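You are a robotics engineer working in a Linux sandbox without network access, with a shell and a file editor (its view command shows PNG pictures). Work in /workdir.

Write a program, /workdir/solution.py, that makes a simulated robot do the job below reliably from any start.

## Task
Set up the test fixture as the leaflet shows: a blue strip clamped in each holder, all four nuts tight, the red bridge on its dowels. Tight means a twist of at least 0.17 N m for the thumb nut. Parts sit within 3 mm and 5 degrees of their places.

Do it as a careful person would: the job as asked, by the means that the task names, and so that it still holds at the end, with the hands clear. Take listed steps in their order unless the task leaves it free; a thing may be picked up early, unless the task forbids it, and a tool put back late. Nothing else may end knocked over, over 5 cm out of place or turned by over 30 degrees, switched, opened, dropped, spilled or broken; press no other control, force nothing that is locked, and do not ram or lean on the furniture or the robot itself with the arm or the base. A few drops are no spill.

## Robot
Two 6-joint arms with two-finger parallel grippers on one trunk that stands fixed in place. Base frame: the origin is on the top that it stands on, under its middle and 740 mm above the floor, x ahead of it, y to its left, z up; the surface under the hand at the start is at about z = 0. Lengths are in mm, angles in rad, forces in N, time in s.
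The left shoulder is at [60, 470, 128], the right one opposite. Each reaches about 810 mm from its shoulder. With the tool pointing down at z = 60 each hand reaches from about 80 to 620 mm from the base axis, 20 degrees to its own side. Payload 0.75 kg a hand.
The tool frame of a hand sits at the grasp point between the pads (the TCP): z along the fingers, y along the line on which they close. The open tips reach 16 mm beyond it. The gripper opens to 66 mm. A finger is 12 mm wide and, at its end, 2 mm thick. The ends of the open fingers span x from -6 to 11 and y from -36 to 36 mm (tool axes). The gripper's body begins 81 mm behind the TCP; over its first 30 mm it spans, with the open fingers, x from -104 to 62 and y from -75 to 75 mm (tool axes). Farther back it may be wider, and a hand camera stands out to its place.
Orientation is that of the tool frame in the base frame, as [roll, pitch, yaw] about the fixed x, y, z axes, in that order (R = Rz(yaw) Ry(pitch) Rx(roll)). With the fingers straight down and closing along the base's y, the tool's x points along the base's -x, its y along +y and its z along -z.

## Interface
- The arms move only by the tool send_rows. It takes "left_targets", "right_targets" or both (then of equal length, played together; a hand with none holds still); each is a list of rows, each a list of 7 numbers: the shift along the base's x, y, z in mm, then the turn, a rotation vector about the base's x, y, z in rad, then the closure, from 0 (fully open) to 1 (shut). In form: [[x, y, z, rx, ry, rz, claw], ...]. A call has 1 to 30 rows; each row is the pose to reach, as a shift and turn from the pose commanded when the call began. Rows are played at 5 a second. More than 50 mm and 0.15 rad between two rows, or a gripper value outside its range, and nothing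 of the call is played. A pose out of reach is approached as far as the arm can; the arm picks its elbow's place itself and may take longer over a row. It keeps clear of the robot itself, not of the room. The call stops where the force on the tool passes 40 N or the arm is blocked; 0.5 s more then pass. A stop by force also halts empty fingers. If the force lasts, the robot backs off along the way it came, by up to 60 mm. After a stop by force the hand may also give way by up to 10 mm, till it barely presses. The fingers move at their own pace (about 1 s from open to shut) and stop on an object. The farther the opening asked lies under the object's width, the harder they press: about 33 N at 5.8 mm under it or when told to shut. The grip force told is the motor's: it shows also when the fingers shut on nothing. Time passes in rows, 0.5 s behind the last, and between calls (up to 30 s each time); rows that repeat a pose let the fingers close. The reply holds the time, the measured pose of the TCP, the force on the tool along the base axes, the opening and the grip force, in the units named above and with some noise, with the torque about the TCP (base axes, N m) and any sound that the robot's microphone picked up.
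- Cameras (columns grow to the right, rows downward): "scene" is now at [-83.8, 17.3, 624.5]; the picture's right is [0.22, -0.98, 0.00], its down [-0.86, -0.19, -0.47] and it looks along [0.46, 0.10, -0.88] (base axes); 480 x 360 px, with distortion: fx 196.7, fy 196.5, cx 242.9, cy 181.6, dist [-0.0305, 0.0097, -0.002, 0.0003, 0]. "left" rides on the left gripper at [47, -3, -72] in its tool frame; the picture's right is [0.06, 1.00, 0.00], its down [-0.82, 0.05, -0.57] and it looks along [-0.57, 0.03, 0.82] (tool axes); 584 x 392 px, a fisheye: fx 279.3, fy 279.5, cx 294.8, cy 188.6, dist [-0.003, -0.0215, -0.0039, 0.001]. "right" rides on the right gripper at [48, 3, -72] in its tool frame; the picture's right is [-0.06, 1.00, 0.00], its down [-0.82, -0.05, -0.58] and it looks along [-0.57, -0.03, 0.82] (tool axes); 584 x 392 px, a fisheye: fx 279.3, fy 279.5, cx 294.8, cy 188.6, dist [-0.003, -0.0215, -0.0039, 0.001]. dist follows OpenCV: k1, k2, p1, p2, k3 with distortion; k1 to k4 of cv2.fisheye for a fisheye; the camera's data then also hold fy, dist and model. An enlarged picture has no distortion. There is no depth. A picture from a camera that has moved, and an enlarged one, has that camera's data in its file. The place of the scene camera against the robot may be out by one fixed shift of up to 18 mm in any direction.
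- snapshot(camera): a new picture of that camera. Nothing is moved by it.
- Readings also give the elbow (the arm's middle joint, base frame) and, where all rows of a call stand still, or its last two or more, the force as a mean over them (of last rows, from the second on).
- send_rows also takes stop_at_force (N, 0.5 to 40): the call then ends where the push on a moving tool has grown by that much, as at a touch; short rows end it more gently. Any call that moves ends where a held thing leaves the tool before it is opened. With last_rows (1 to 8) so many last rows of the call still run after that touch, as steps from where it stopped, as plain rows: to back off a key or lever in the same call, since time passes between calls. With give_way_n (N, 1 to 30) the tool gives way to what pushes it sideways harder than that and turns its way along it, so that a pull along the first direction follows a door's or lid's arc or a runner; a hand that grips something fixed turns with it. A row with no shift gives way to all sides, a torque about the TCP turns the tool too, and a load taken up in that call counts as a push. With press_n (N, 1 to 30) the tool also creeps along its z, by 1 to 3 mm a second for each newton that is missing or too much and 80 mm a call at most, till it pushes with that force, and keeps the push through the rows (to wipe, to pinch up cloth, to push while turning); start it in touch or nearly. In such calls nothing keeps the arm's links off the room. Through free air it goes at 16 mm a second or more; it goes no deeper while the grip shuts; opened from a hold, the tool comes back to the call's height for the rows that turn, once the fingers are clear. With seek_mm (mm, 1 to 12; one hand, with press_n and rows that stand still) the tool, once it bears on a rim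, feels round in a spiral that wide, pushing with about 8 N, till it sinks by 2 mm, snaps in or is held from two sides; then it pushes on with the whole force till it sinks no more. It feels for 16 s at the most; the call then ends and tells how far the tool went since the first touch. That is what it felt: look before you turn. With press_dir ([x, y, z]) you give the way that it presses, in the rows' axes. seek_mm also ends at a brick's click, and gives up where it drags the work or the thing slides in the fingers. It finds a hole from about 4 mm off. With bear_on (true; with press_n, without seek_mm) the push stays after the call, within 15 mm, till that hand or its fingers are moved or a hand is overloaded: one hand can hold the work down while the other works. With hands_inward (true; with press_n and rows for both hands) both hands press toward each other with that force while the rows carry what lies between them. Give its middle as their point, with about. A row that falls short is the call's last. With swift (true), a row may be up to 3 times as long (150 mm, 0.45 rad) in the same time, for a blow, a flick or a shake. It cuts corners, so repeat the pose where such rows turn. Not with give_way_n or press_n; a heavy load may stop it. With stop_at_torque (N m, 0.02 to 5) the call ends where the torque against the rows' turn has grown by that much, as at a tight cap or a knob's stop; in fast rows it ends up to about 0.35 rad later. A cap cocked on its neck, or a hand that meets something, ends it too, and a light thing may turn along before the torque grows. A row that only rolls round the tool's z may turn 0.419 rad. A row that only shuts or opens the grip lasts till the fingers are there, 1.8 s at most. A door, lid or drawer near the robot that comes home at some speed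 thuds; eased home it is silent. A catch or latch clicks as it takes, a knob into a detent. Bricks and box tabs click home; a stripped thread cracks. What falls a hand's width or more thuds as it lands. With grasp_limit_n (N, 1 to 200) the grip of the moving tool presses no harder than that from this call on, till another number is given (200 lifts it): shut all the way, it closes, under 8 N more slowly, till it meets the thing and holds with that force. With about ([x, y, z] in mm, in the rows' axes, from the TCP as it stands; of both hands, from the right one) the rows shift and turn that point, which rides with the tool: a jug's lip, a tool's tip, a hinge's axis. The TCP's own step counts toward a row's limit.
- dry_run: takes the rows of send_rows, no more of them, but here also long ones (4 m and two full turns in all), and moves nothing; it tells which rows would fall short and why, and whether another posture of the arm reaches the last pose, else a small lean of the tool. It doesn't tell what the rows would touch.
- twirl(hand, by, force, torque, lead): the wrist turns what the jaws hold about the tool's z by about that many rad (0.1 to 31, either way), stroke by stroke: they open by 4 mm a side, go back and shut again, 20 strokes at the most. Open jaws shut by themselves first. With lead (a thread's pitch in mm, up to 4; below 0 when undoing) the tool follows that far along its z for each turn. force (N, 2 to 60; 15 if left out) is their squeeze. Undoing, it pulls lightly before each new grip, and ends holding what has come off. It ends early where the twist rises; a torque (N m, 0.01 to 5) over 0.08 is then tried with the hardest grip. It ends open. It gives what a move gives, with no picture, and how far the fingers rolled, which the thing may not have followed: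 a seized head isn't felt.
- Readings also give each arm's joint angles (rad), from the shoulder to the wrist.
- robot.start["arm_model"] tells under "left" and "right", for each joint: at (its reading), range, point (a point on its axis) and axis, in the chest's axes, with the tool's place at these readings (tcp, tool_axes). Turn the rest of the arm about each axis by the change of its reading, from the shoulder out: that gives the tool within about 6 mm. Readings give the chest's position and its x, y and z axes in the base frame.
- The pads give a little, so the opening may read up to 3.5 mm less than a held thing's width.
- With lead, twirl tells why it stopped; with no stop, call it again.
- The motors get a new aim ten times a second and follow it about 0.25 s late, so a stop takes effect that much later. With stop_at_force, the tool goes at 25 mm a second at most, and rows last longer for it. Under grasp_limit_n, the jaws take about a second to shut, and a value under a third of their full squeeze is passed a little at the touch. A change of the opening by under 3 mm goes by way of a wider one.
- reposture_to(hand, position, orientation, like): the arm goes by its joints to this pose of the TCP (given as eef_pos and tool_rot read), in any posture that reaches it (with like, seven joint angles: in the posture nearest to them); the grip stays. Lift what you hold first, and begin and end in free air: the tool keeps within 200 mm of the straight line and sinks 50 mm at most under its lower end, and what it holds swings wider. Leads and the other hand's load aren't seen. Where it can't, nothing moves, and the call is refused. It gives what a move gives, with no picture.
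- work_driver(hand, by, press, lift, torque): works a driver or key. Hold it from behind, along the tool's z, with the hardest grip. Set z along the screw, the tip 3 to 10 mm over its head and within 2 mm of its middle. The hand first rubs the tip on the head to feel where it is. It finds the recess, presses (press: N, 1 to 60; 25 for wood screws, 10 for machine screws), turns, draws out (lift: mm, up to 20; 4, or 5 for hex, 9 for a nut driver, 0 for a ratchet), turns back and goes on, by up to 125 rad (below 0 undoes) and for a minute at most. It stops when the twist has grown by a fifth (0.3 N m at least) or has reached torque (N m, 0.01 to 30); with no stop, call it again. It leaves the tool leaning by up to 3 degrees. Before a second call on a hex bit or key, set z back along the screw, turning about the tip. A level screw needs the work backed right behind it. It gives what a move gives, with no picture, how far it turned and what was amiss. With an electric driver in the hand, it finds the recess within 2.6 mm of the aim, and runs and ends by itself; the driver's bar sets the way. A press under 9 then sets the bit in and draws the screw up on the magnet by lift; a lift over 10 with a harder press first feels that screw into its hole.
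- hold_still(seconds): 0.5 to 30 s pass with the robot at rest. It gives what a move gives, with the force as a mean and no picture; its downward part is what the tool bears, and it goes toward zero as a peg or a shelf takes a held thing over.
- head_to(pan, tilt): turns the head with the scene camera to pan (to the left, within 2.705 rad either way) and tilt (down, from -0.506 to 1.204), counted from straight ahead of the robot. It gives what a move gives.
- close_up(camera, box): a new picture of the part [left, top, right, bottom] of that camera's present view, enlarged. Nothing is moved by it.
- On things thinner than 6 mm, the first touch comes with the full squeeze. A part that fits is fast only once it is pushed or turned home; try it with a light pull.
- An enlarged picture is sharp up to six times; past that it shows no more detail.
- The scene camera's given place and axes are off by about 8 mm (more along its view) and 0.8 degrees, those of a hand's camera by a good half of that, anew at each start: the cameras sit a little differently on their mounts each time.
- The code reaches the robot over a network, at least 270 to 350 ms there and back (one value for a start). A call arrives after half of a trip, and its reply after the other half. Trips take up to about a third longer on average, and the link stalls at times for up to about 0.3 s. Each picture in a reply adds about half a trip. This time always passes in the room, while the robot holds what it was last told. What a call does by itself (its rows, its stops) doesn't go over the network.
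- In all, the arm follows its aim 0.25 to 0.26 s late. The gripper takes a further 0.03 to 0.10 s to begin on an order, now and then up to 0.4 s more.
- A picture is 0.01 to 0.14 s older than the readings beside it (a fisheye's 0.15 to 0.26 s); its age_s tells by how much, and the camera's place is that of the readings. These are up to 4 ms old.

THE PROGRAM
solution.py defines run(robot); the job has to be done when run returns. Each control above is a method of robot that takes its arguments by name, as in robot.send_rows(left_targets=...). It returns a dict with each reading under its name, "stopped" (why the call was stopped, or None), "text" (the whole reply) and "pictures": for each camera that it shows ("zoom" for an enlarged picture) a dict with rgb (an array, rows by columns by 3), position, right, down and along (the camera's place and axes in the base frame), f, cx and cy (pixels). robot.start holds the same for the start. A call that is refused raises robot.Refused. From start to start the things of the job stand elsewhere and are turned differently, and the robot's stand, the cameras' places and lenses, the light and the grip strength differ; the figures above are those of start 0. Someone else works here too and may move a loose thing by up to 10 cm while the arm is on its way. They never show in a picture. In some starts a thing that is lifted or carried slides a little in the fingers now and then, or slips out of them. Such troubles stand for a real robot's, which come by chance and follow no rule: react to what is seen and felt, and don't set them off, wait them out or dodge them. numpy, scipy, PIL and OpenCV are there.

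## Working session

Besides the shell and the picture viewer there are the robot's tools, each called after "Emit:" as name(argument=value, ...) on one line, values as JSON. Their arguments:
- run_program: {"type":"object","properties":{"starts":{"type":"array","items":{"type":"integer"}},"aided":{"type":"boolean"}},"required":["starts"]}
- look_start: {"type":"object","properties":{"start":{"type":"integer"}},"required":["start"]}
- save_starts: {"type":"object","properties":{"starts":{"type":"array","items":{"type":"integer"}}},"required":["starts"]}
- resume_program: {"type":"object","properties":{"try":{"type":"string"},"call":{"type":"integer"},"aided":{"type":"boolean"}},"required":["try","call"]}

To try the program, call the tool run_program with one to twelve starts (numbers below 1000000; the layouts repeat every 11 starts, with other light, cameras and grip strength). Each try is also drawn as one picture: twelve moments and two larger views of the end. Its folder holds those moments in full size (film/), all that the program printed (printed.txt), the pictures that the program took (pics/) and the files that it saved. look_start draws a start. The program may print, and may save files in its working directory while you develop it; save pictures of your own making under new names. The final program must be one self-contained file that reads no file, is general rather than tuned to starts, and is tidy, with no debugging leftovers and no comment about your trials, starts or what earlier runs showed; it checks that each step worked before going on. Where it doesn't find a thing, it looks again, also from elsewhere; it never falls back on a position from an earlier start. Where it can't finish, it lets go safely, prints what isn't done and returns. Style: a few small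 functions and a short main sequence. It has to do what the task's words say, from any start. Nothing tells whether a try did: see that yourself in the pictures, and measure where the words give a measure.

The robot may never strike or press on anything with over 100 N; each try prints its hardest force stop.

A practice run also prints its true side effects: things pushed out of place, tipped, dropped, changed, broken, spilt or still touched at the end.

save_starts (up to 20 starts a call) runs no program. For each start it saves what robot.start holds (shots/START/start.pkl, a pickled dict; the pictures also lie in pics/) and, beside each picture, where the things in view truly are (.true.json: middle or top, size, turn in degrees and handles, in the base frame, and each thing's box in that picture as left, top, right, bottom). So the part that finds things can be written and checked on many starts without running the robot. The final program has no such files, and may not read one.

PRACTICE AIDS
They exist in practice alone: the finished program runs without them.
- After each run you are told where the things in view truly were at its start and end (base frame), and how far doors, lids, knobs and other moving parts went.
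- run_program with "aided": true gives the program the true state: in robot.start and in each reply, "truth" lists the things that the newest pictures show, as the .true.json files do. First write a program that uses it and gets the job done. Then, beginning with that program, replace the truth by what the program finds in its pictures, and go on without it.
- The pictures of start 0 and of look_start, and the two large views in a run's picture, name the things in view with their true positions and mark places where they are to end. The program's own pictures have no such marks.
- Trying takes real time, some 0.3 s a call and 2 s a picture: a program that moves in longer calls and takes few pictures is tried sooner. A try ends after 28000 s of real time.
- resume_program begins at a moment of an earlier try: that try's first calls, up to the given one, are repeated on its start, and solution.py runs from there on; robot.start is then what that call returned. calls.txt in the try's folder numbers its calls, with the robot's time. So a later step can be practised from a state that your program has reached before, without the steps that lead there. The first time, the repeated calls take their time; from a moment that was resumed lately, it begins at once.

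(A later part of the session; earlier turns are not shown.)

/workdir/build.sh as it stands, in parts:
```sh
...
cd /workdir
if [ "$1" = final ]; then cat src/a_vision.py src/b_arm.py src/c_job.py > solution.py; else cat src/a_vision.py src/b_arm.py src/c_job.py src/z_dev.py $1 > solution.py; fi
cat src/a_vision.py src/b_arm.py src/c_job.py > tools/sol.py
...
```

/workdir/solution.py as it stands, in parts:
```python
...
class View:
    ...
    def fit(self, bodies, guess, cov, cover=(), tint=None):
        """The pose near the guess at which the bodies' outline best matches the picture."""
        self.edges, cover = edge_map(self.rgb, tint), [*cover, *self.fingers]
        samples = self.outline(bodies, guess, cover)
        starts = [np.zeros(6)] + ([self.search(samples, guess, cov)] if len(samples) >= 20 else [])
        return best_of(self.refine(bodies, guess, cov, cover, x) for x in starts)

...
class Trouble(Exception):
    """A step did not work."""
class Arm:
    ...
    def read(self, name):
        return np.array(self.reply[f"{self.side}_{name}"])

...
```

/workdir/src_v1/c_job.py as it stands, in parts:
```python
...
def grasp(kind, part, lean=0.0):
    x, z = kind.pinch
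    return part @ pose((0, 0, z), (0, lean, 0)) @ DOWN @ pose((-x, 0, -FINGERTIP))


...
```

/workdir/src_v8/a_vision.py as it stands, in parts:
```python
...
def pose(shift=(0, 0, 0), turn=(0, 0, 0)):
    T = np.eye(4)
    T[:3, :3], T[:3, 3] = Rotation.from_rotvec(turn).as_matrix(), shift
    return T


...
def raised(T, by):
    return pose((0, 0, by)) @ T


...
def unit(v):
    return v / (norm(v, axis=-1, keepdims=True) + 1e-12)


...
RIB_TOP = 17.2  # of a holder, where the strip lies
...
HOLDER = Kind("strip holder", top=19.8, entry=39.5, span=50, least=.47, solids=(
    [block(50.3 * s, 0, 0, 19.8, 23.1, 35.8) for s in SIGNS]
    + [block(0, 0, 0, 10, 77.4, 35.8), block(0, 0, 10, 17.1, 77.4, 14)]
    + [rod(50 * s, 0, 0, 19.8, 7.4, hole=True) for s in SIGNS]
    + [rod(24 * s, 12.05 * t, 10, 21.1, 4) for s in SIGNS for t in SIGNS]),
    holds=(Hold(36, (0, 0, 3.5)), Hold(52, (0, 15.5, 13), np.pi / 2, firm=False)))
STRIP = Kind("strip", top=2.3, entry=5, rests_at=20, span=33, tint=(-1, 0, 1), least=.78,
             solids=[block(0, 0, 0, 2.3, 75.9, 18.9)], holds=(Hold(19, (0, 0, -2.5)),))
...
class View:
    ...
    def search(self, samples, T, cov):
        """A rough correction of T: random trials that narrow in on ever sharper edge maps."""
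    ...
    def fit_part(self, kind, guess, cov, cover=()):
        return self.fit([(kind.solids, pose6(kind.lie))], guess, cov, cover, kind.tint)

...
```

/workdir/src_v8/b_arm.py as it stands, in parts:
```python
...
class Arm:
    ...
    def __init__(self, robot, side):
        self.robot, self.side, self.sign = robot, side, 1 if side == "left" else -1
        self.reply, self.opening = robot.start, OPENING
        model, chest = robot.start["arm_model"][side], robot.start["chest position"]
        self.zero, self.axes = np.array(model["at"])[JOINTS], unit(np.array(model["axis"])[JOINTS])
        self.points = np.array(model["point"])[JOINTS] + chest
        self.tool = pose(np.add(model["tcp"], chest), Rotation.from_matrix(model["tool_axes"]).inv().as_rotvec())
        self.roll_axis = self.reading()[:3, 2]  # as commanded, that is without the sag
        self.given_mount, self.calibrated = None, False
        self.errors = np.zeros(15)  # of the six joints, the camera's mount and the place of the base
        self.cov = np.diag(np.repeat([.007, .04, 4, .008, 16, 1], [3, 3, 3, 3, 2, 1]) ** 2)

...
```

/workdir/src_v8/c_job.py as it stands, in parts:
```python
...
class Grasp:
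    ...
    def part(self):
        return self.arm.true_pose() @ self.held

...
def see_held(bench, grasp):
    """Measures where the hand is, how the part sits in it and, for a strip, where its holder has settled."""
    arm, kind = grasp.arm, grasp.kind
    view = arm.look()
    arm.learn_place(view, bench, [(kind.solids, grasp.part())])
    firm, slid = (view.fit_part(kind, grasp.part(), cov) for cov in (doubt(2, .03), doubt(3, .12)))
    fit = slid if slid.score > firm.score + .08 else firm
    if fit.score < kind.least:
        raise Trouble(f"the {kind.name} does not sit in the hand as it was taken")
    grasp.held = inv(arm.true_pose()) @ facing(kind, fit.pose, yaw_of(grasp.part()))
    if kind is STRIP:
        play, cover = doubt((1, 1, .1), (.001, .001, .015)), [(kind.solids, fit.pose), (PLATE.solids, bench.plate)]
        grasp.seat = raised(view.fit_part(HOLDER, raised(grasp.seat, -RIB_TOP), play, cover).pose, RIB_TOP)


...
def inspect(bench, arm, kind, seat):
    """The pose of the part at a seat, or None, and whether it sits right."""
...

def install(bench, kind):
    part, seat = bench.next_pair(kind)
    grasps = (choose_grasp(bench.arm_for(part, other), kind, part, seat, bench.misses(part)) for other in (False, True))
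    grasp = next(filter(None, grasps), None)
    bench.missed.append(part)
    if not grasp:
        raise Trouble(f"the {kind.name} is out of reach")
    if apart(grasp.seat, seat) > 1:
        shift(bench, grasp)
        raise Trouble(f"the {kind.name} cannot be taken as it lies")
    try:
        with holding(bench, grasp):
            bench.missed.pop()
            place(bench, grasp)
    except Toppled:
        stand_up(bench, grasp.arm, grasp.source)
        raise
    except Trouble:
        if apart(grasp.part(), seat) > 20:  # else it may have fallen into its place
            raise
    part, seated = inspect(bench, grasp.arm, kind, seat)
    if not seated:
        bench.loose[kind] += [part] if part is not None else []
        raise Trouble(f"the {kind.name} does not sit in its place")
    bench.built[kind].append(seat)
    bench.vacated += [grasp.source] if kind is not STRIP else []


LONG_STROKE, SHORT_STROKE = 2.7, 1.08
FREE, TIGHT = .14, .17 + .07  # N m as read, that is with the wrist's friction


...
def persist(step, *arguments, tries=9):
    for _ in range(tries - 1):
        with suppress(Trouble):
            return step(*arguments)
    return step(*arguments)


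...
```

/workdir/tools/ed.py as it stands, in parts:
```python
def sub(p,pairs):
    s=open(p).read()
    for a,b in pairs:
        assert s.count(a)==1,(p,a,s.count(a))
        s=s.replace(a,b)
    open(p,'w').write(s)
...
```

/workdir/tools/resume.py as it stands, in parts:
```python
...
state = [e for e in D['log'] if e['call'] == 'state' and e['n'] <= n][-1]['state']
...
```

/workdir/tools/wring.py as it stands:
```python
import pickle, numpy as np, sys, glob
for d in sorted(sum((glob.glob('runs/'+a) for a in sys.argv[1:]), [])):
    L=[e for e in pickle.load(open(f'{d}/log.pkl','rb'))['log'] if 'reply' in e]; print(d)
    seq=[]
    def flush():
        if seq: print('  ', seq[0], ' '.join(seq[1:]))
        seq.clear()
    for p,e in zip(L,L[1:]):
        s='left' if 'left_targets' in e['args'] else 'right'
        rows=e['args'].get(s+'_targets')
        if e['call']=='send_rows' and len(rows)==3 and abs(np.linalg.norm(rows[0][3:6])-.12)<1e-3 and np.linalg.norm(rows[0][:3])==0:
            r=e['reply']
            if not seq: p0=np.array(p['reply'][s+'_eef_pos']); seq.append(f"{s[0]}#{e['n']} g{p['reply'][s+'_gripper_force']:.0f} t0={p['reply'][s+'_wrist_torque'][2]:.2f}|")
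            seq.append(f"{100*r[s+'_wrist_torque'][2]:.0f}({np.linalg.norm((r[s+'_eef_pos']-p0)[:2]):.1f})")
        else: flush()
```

```bash
cd /workdir && python3 tools/wring.py '018_*' '019_*' '025_*' '028_*' '030_*' '032_*' 2>/dev/null | awk '/^runs/{if(n)printf "%d ", s/n; s=0;n=0} /g[0-9]/{s+=substr($2,2);n++} END{printf "%d\n", s/n}' | tr ' ' '\n' | sort -n | uniq -c | awk '{printf "%s:%s ", $2,$1}'; echo; grep -h "fit inspect strip score" runs/032_start135/printed.txt runs/032_start142/printed.txt | cut -c1-100
```

```text
20:2 21:2 22:1 23:4 24:2 25:2 26:4 27:3 28:3 29:4 30:4 31:2 32:7 33:24 
      fit inspect strip score 1.02 size 397 d [-0.2  -0.33  0.6  -0.04  0.03 -0.6 ] at [119.96 -11.0
      fit inspect strip score 1.01 size 354 d [-1.2   0.57  0.96  0.02  1.74 -0.28] at [119.34  99.8
      fit inspect strip score 1.00 size 347 d [-1.28  0.99  0.76  0.07  2.07  0.09] at [119.26 100.3
      fit inspect strip score 1.01 size 361 d [-1.01  0.17  1.05 -0.05  1.84 -0.37] at [119.54  99.4
      fit inspect strip score 1.01 size 370 d [ 0.04  0.06 -0.05 -0.05  0.34  0.04] at [120.59  99.3
      fit inspect strip score 1.01 size 397 d [-0.03  0.32  1.04 -0.07 -0.42 -0.2 ] at [125.9   -5.4
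      fit inspect strip score 0.98 size 393 d [ 0.92  0.63  1.96  0.02 -1.15  0.17] at [126.39 104.8
      fit inspect strip score 1.01 size 387 d [-0.23  0.64  0.95 -0.07 -0.73  0.18] at [125.25 104.8
```

```bash
cd /workdir && python3 tools/wring.py '018_*' '019_*' '025_*' '028_*' '030_*' '032_*' 2>/dev/null > tmp/wr.txt; python3 - <<'E'
import re,numpy as np
R={}
for l in open('tmp/wr.txt'):
    if l.startswith('runs'): k=l.strip()[5:]; R[k]=[]
    else:
        g=int(re.search(r'g(\d+)',l)[1]); t=[int(x) for x in re.findall(r'(-?\d+)\(',l)]
        R[k].append((g,t))
rows=[]
for k,v in R.items():
    if not v: continue
    g=np.mean([a for a,_ in v]); top=[np.mean(sorted(t)[-2:]) for _,t in v]
    rows.append((g,k,len(v),np.median([x for x in top if x>14]),np.mean([np.mean(t) for (_,t),x in zip(v,top) if x<=14] or [np.nan])))
for r in sorted(rows)[:13]+sorted(rows)[-3:]: print('%.1f %s wrings %d top %.0f free %.0f'%r)
E
```

```text
20.0 018_start30 wrings 24 top 25 free nan
20.9 018_start31 wrings 13 top 27 free nan
21.0 019_start31 wrings 71 top 33 free 3
21.9 032_start142 wrings 13 top 28 free nan
22.9 019_start62 wrings 17 top 26 free nan
23.0 019_start74 wrings 16 top 27 free nan
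23.0 018_start62 wrings 30 top 24 free nan
23.1 025_start80 wrings 13 top 29 free nan
23.1 025_start83 wrings 12 top 29 free nan
24.0 032_start139 wrings 12 top 34 free nan
24.9 018_start63 wrings 12 top 31 free nan
25.0 018_start65 wrings 12 top 34 free nan
25.2 030_start124 wrings 12 top 36 free nan
33.2 025_start90 wrings 12 top 38 free nan
33.2 030_start141 wrings 12 top 44 free nan
33.2 025_start88 wrings 23 top 38 free 4
```

```bash
cd /workdir && cat > tmp/e.py <<'E'
from ed import sub
sub('src/b_arm.py',[
('''        self.errors = np.zeros(15)''','''        self.allowance = np.zeros(3)  # by which it has to aim off to get a strip between the ends of a holder
        self.errors = np.zeros(15)'''),
])
sub('src/c_job.py',[
('''        grasp.seat = raised(view.fit_part(HOLDER, raised(grasp.seat, -RIB_TOP), play, cover).pose, RIB_TOP)
''','''        over = pose(arm.allowance + (0, 0, RIB_TOP))
        grasp.seat = over @ view.fit_part(HOLDER, inv(over) @ grasp.seat, play, cover).pose
'''),
('''        bench.loose[kind] += [part] if part is not None else []
''','''        if part is not None:
            bench.loose[kind].append(part)
            downhill = unit(part[:3, 2] * (1, 1, 0))
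            grasp.arm.allowance += .6 * downhill * (kind is STRIP)
'''),
])
E
PYTHONPATH=tools python3 tmp/e.py && cat > exp/strip.py <<'E'
bench.loose[STRIP] = state["loose"]["strip"]
bench.at_work.allowance += .6 * unit(bench.loose[STRIP][-1][:3, 2] * (1, 1, 0))
print(bench.at_work.allowance)
persist(install, bench, STRIP, tries=4)
E
python3 tools/resume.py 032_start139 292 exp/strip.py
```

```text
(no output)
```

Emit:
resume_program(try="032_start139", call=292)

```text
start 139: the program ran to its end; ended at 595 s after 96 calls; force stops 0; side effects: none; picture: runs/033_start139/film.png
truly, at the start (base frame, mm): strip holder middle [68.0, 234.0, 11.0], turned -65.0 degrees; test strip middle [247.0, 287.0, 21.0], turned -85.0 degrees; clamp disc middle [104.0, -129.0, 9.0], turned -97.0 degrees; clamp disc middle [97.0, -188.0, 9.0], turned -97.0 degrees; strip holder middle [75.0, 331.0, 11.0], turned -74.0 degrees; test strip middle [252.0, 237.0, 21.0], turned -85.0 degrees; clamp disc middle [89.0, -248.0, 9.0], turned -97.0 degrees; clamp disc middle [82.0, -307.0, 9.0], turned -97.0 degrees; shadow bridge middle [248.0, -201.0, 23.0], turned -86.0 degrees; thumb nut middle [38.0, -121.0, 12.0], turned -97.0 degrees; thumb nut middle [31.0, -180.0, 12.0], turned -97.0 degrees; thumb nut middle [24.0, -240.0, 12.0], turned -97.0 degrees; thumb nut middle [17.0, -300.0, 12.0], turned -97.0 degrees; strip carton middle [540.0, 560.0, 23.0], turned -83.0 degrees; strip rest middle [249.0, 262.0, 10.0], turned -85.0 degrees; gear carton middle [540.0, 820.0, 35.0], turned -97.0 degrees
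truly, at the end (base frame, mm): strip holder middle [129.0, -7.0, 55.0], turned -90.0 degrees; test strip middle [129.0, 103.0, 40.0], turned -90.0 degrees; clamp disc middle [104.0, -129.0, 9.0], turned -97.0 degrees; clamp disc middle [97.0, -188.0, 9.0], turned -97.0 degrees; strip holder middle [129.0, 102.0, 33.0], turned -90.0 degrees; test strip middle [129.0, -7.0, 62.0], turned -90.0 degrees; clamp disc middle [89.0, -248.0, 9.0], turned -97.0 degrees; clamp disc middle [82.0, -307.0, 9.0], turned -97.0 degrees; shadow bridge middle [248.0, -201.0, 23.0], turned -86.0 degrees; thumb nut middle [38.0, -121.0, 12.0], turned -97.0 degrees; thumb nut middle [31.0, -180.0, 12.0], turned -97.0 degrees; thumb nut middle [24.0, -240.0, 12.0], turned -97.0 degrees; thumb nut middle [17.0, -300.0, 12.0], turned -97.0 degrees; strip rest middle [249.0, 262.0, 10.0], turned -85.0 degrees; leaflet middle [430.0, -49.0, 133.0], turned -100.0 degrees; clamp tray middle [61.0, -214.0, 5.0], turned -97.0 degrees
```

```bash
cd /workdir && head -1 runs/033_start139/printed.txt; grep "=====\|see_held\|> lower\|inspect\|TROUBLE" runs/033_start139/printed.txt | cut -c1-125
```

```text
[ 0.59 -0.11  0.  ]
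===== #0 t0 install strip
      fit see_held strip holder score 0.70 size 482 d [ 0.22 -1.    0.1   0.    0.03 -0.1 ] at [128.97 114.77  22.1 ]
      fit see_held strip holder score 0.68 size 685 d [0.06 0.37 0.15 0.01 0.06 0.08] at [129.03 115.14  22.25]
  > lower 3 calls [-1.32  1.08  2.34  0.42  0.49 -0.21]
      fit inspect strip score 1.01 size 355 d [-1.58  0.12  1.83  0.28  1.5  -0.54] at [127.76 115.78  41.03]
TROUBLE #28 the strip does not sit in its place
===== #28 t498 install strip
      fit see_held strip holder score 0.70 size 480 d [ 0.65 -0.86  0.09 -0.    0.02 -0.08] at [128.82 115.02  22.09]
      fit see_held strip holder score 0.70 size 677 d [0.13 0.28 0.11 0.   0.06 0.07] at [128.95 115.3   22.2 ]
  > lower 4 calls [0.01 0.12 1.62 0.21 0.45 0.32]
      fit inspect strip score 1.01 size 390 d [ 0.56 -0.52  2.33  0.07 -1.19 -0.05] at [129.9  115.14  41.53]
TROUBLE #62 the strip does not sit in its place
===== #62 t546 install strip
      fit see_held strip holder score 0.72 size 562 d [ 0.02 -0.76  0.09 -0.    0.02 -0.11] at [128.79 115.16  22.09]
      fit see_held strip holder score 0.68 size 725 d [0.14 0.29 0.11 0.   0.06 0.15] at [128.93 115.45  22.2 ]
  > lower 4 calls [-0.73  1.76  0.03 -0.42  0.22 -0.17]
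      fit inspect strip score 1.02 size 345 d [-0.86  0.75  0.97 -0.1  -0.09 -0.17] at [128.48 116.41  40.17]
```

```bash
cd /workdir && awk '/#19 /,/#26 /' runs/033_start139/printed.txt | cut -c1-140; awk '/#52 /,/#60 /' runs/033_start139/printed.txt | cut -c1-140; python3 - <<'E'
import re,glob,numpy as np
rows=[]
for f in sorted(glob.glob('runs/03[023]_*/printed.txt')+glob.glob('runs/02[58]_*/printed.txt')):
    on=False
    for l in open(f):
        if l.startswith('====='): on=l.strip().endswith('install strip'); low=None
        if not on: continue
        v=lambda i=0:np.array(re.findall(r'\[(.*?)\]',l)[i].split(),float)
        if 'see_held strip holder' in l: H=v(1)
        if '> lower' in l: low=v()
        if 'fit inspect strip' in l and low is not None: rows.append((low[0],v(1)[0]-H[0],v()[4]))
r=np.array(rows); bad=abs(r[:,2])>.8
print(len(r),bad.sum()); print('ok  x err',r[~bad,0].mean().round(2),r[~bad,0].std().round(2),'final',r[~bad,1].min().round(2),r[~bad,1].max().round(2))
print(r[bad].round(2).tolist())
E
```

```text
  #19 t485 move l [ -2.4   0.5 -26.1] -> [132.5 116.5  72. ] [ 0.2 -2.2 -0.1] F [1.1, -1.0, 4.7] 0.05 gap 18.0 
  #20 t487 step_down l [-1.1 -0.6 -6. ] -> [132.  115.7  65.4] [ 0.4 -2.2 -0.1] F [0.2, -0.8, 5.1] 0.03 gap 18.0 
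  > come_down 1 calls [0.95 0.14 0.94 0.42 0.16 0.1 ]
  #21 close_up left
      fit learn_place base plate score 0.61 size 1914 d [ 0.33 -0.08 -0.26  0.76 -0.24 -0.18] at [129.63  63.57  -0.26]
      fit <genexpr> strip score 0.98 size 352 d [-0.38 -0.09  0.34  0.09  0.23  0.09] at [129.81 115.    51.4 ]
      fit <genexpr> strip score 0.98 size 352 d [-0.38 -0.09  0.36  0.15  0.25  0.09] at [129.8  115.    51.42]
      fit see_held strip holder score 0.68 size 685 d [0.06 0.37 0.15 0.01 0.06 0.08] at [129.03 115.14  22.25]
  #22 t490 step_down l [-0.1  0.  -4. ] -> [130.9 116.   60.5] [ 0.1 -2.2 -0.1] F [2.2, -1.7, 4.5] 0.04 gap 18.0 
  > come_down 1 calls [-0.56 -0.1   0.17  0.18  0.39  0.12]
  #23 t491 step_down l [ 0.3  0.1 -3. ] -> [130.3 116.1  56.9] [ 0.  -2.1 -0.4] F [-0.1, 0.3, 3.0] -0.03 gap 18.0 
  #24 t492 step_down l [ 0.7 -0.  -3. ] -> [130.4 115.7  55.4] [ 0.1 -2.1 -0.5] F [-0.2, 0.2, 9.3] -0.03 gap 18.0 
  #25 t494 lower l [0. 0. 6.] -> [130.2 117.1  55.6] [ 0.3 -2.1 -0.4] F [1.1, -5.9, -0.4] 0.03 gap 18.0 
  > lower 3 calls [-1.32  1.08  2.34  0.42  0.49 -0.21]
  #26 t495 grip l [0. 0. 0.] -> [129.9 117.2  55.7] [ 0.3 -2.1 -0.4] F [0.1, -3.7, -2.5] 0.0 gap 33.0 
  #52 t533 step_down l [ 0.7 -0.  -3.7] -> [130.8 116.7  59.9] [-0.1 -1.7 -0.6] F [0.2, 2.7, 1.4] 0.02 gap 17.9 
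  #53 t534 step_down l [ 0.5 -0.2 -0.7] -> [130.6 116.8  59.4] [ 0.  -1.6 -0.6] F [-0.6, 1.5, 3.8] -0.02 gap 17.9 
  #54 t536 step_down l [ 0.6 -0.3 -0.3] -> [132.1 116.2  58. ] [-0.1 -1.7 -0.7] F [-0.3, -3.0, 3.2] 0.04 gap 17.9 
  #55 t537 step_down l [-0.4  0.2  0. ] -> [132.  116.4  57.8] [-0.2 -1.7 -0.4] F [-1.1, 2.3, 0.6] -0.09 gap 17.9 
  > come_down 4 calls [ 0.53 -0.01 -1.27  0.1   0.37  0.07]
  #56 t538 step_down l [-0.3  0.  -3. ] -> [131.8 116.2  56.1] [ 0.  -1.7 -0.4] F [-0.4, 2.5, 2.5] -0.07 gap 17.9 
  #57 t540 step_down l [-0.2  0.1 -3. ] -> [131.6 116.5  55. ] [-0.  -1.7 -0.2] F [0.5, 0.1, 7.8] -0.06 gap 17.9 
  #58 t541 step_down l [-0.1 -0.1 -3. ] -> [131.6 116.2  53.6] [-0.2 -1.7 -0.2] F [-0.7, 0.4, 14.2] -0.01 gap 17.9 
  #59 t542 lower l [0. 0. 6.] -> [131.5 116.5  53.7] [-0.  -1.7 -0.1] F [-0.1, -0.3, 0.6] 0.0 gap 17.9 
  > lower 4 calls [0.01 0.12 1.62 0.21 0.45 0.32]
  #60 t544 grip l [0. 0. 0.] -> [131.5 117.4  53.6] [ 0.2 -1.6 -0.8] F [-0.9, 1.1, -1.0] -0.02 gap 33.1 
106 21
ok  x err 0.09 0.32 final -1.05 0.63
[[-0.16, -0.74, 1.02], [0.31, -0.44, 1.35], [-0.66, -0.94, 1.66], [1.37, 1.06, -1.05], [0.81, 0.88, -1.37], [-0.82, -1.56, 1.36], [-0.25, -0.74, 1.32], [-0.33, -0.81, 1.44], [0.53, 0.46, -1.29], [0.4, -0.55, 1.39], [1.1, 1.2, -1.23], [-0.43, -0.9, 1.74], [-0.26, -1.19, 2.07], [-0.28, -0.98, 1.84], [-0.43, -0.88, 1.87], [0.07, -0.69, 1.47], [-0.32, -0.87, 1.44], [-0.63, -1.27, 1.48], [1.06, 0.85, -1.15], [-1.32, -1.27, 1.5], [0.01, 0.95, -1.19]]
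```

```bash
cd /workdir && cat > tmp/e.py <<'E'
from ed import sub
s=open('src/c_job.py').read()
a=s.index('    part, seated = inspect(bench, grasp.arm, kind, seat)'); b=s.index('\n\nLONG_STROKE, SHORT_STROKE')
sub('src/c_job.py',[
(s[a:b],'    confirm(bench, grasp, seat)\n'),
('def install(bench, kind):\n','''def confirm(bench, grasp, seat):
    """Books the part as built if it sits right, else as loose."""
    arm, kind = grasp.arm, grasp.kind
    part, seated = inspect(bench, arm, kind, seat)
    if seated:
        bench.built[kind].append(seat)
        bench.vacated += [grasp.source] if kind is not STRIP else []
        return
    if part is not None:
        bench.loose[kind].append(part)
        if kind is STRIP:
            arm.allowance += .4 * unit(part[:3, 2] * (1, 1, 0))  # towards the strip's lower end
    raise Trouble(f"the {kind.name} does not sit in its place")


def install(bench, kind):
'''),
('''    if fit.score < kind.least:
        perches =''','''    if fit.score < kind.least:  # it may hang askew above the seat
        perches ='''),
])
E
PYTHONPATH=tools python3 tmp/e.py && ./build.sh final && wc solution.py && python3 -m pyflakes solution.py 2>&1 | head; awk 'length>120{print FILENAME": "FNR": "length}' solution.py; grep -n "print(\|open(\|pickle\|truth" solution.py; sed -n '/^def inspect/,/^LONG_STROKE/p' solution.py
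```

```text
 1129  6372 49488 solution.py
python3.13: No module named pyflakes
1127:        print(f"Stopped: {trouble}. Not done:", ", ".join(name for name, *_ in todo))
def inspect(bench, arm, kind, seat):
    """The pose of the part at a seat, or None, and whether it sits right."""
    view = arm.look()
    arm.learn_place(view, bench, [(kind.solids, seat)])
    fit = view.fit_part(kind, seat, doubt(2, .03), bench.fixture())
    if fit.score < kind.least:  # it may hang askew above the seat
        perches = (raised(seat, kind.entry - 5) @ pose(turn=(.4 * s, 0, 0)) for s in SIGNS)
        fit = best_of(view.fit_part(kind, T, doubt(3, .15), bench.fixture()) for T in perches)
        return (fit.pose if fit.score > kind.least + .08 else None), False
    sideways, height = misfit(kind, fit.pose, seat)
    slope = 2 * kind.span * abs(fit.pose[2, 0])
    return fit.pose, sideways < 2.8 and height < 3 and slope < kind.entry / 5.5


def confirm(bench, grasp, seat):
    """Books the part as built if it sits right, else as loose."""
    arm, kind = grasp.arm, grasp.kind
    part, seated = inspect(bench, arm, kind, seat)
    if seated:
        bench.built[kind].append(seat)
        bench.vacated += [grasp.source] if kind is not STRIP else []
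        return
    if part is not None:
        bench.loose[kind].append(part)
        if kind is STRIP:
            arm.allowance += .4 * unit(part[:3, 2] * (1, 1, 0))  # towards the strip's lower end
    raise Trouble(f"the {kind.name} does not sit in its place")


def install(bench, kind):
    part, seat = bench.next_pair(kind)
    grasps = (choose_grasp(bench.arm_for(part, other), kind, part, seat, bench.misses(part)) for other in (False, True))
    grasp = next(filter(None, grasps), None)
    bench.missed.append(part)
    if not grasp:
        raise Trouble(f"the {kind.name} is out of reach")
    if apart(grasp.seat, seat) > 1:
        shift(bench, grasp)
        raise Trouble(f"the {kind.name} cannot be taken as it lies")
    try:
        with holding(bench, grasp):
            bench.missed.pop()
            place(bench, grasp)
    except Toppled:
        stand_up(bench, grasp.arm, grasp.source)
        raise
    except Trouble:
        if apart(grasp.part(), seat) > 20:  # else it may have fallen into its place
            raise
    confirm(bench, grasp, seat)


LONG_STROKE, SHORT_STROKE = 2.7, 1.08
```

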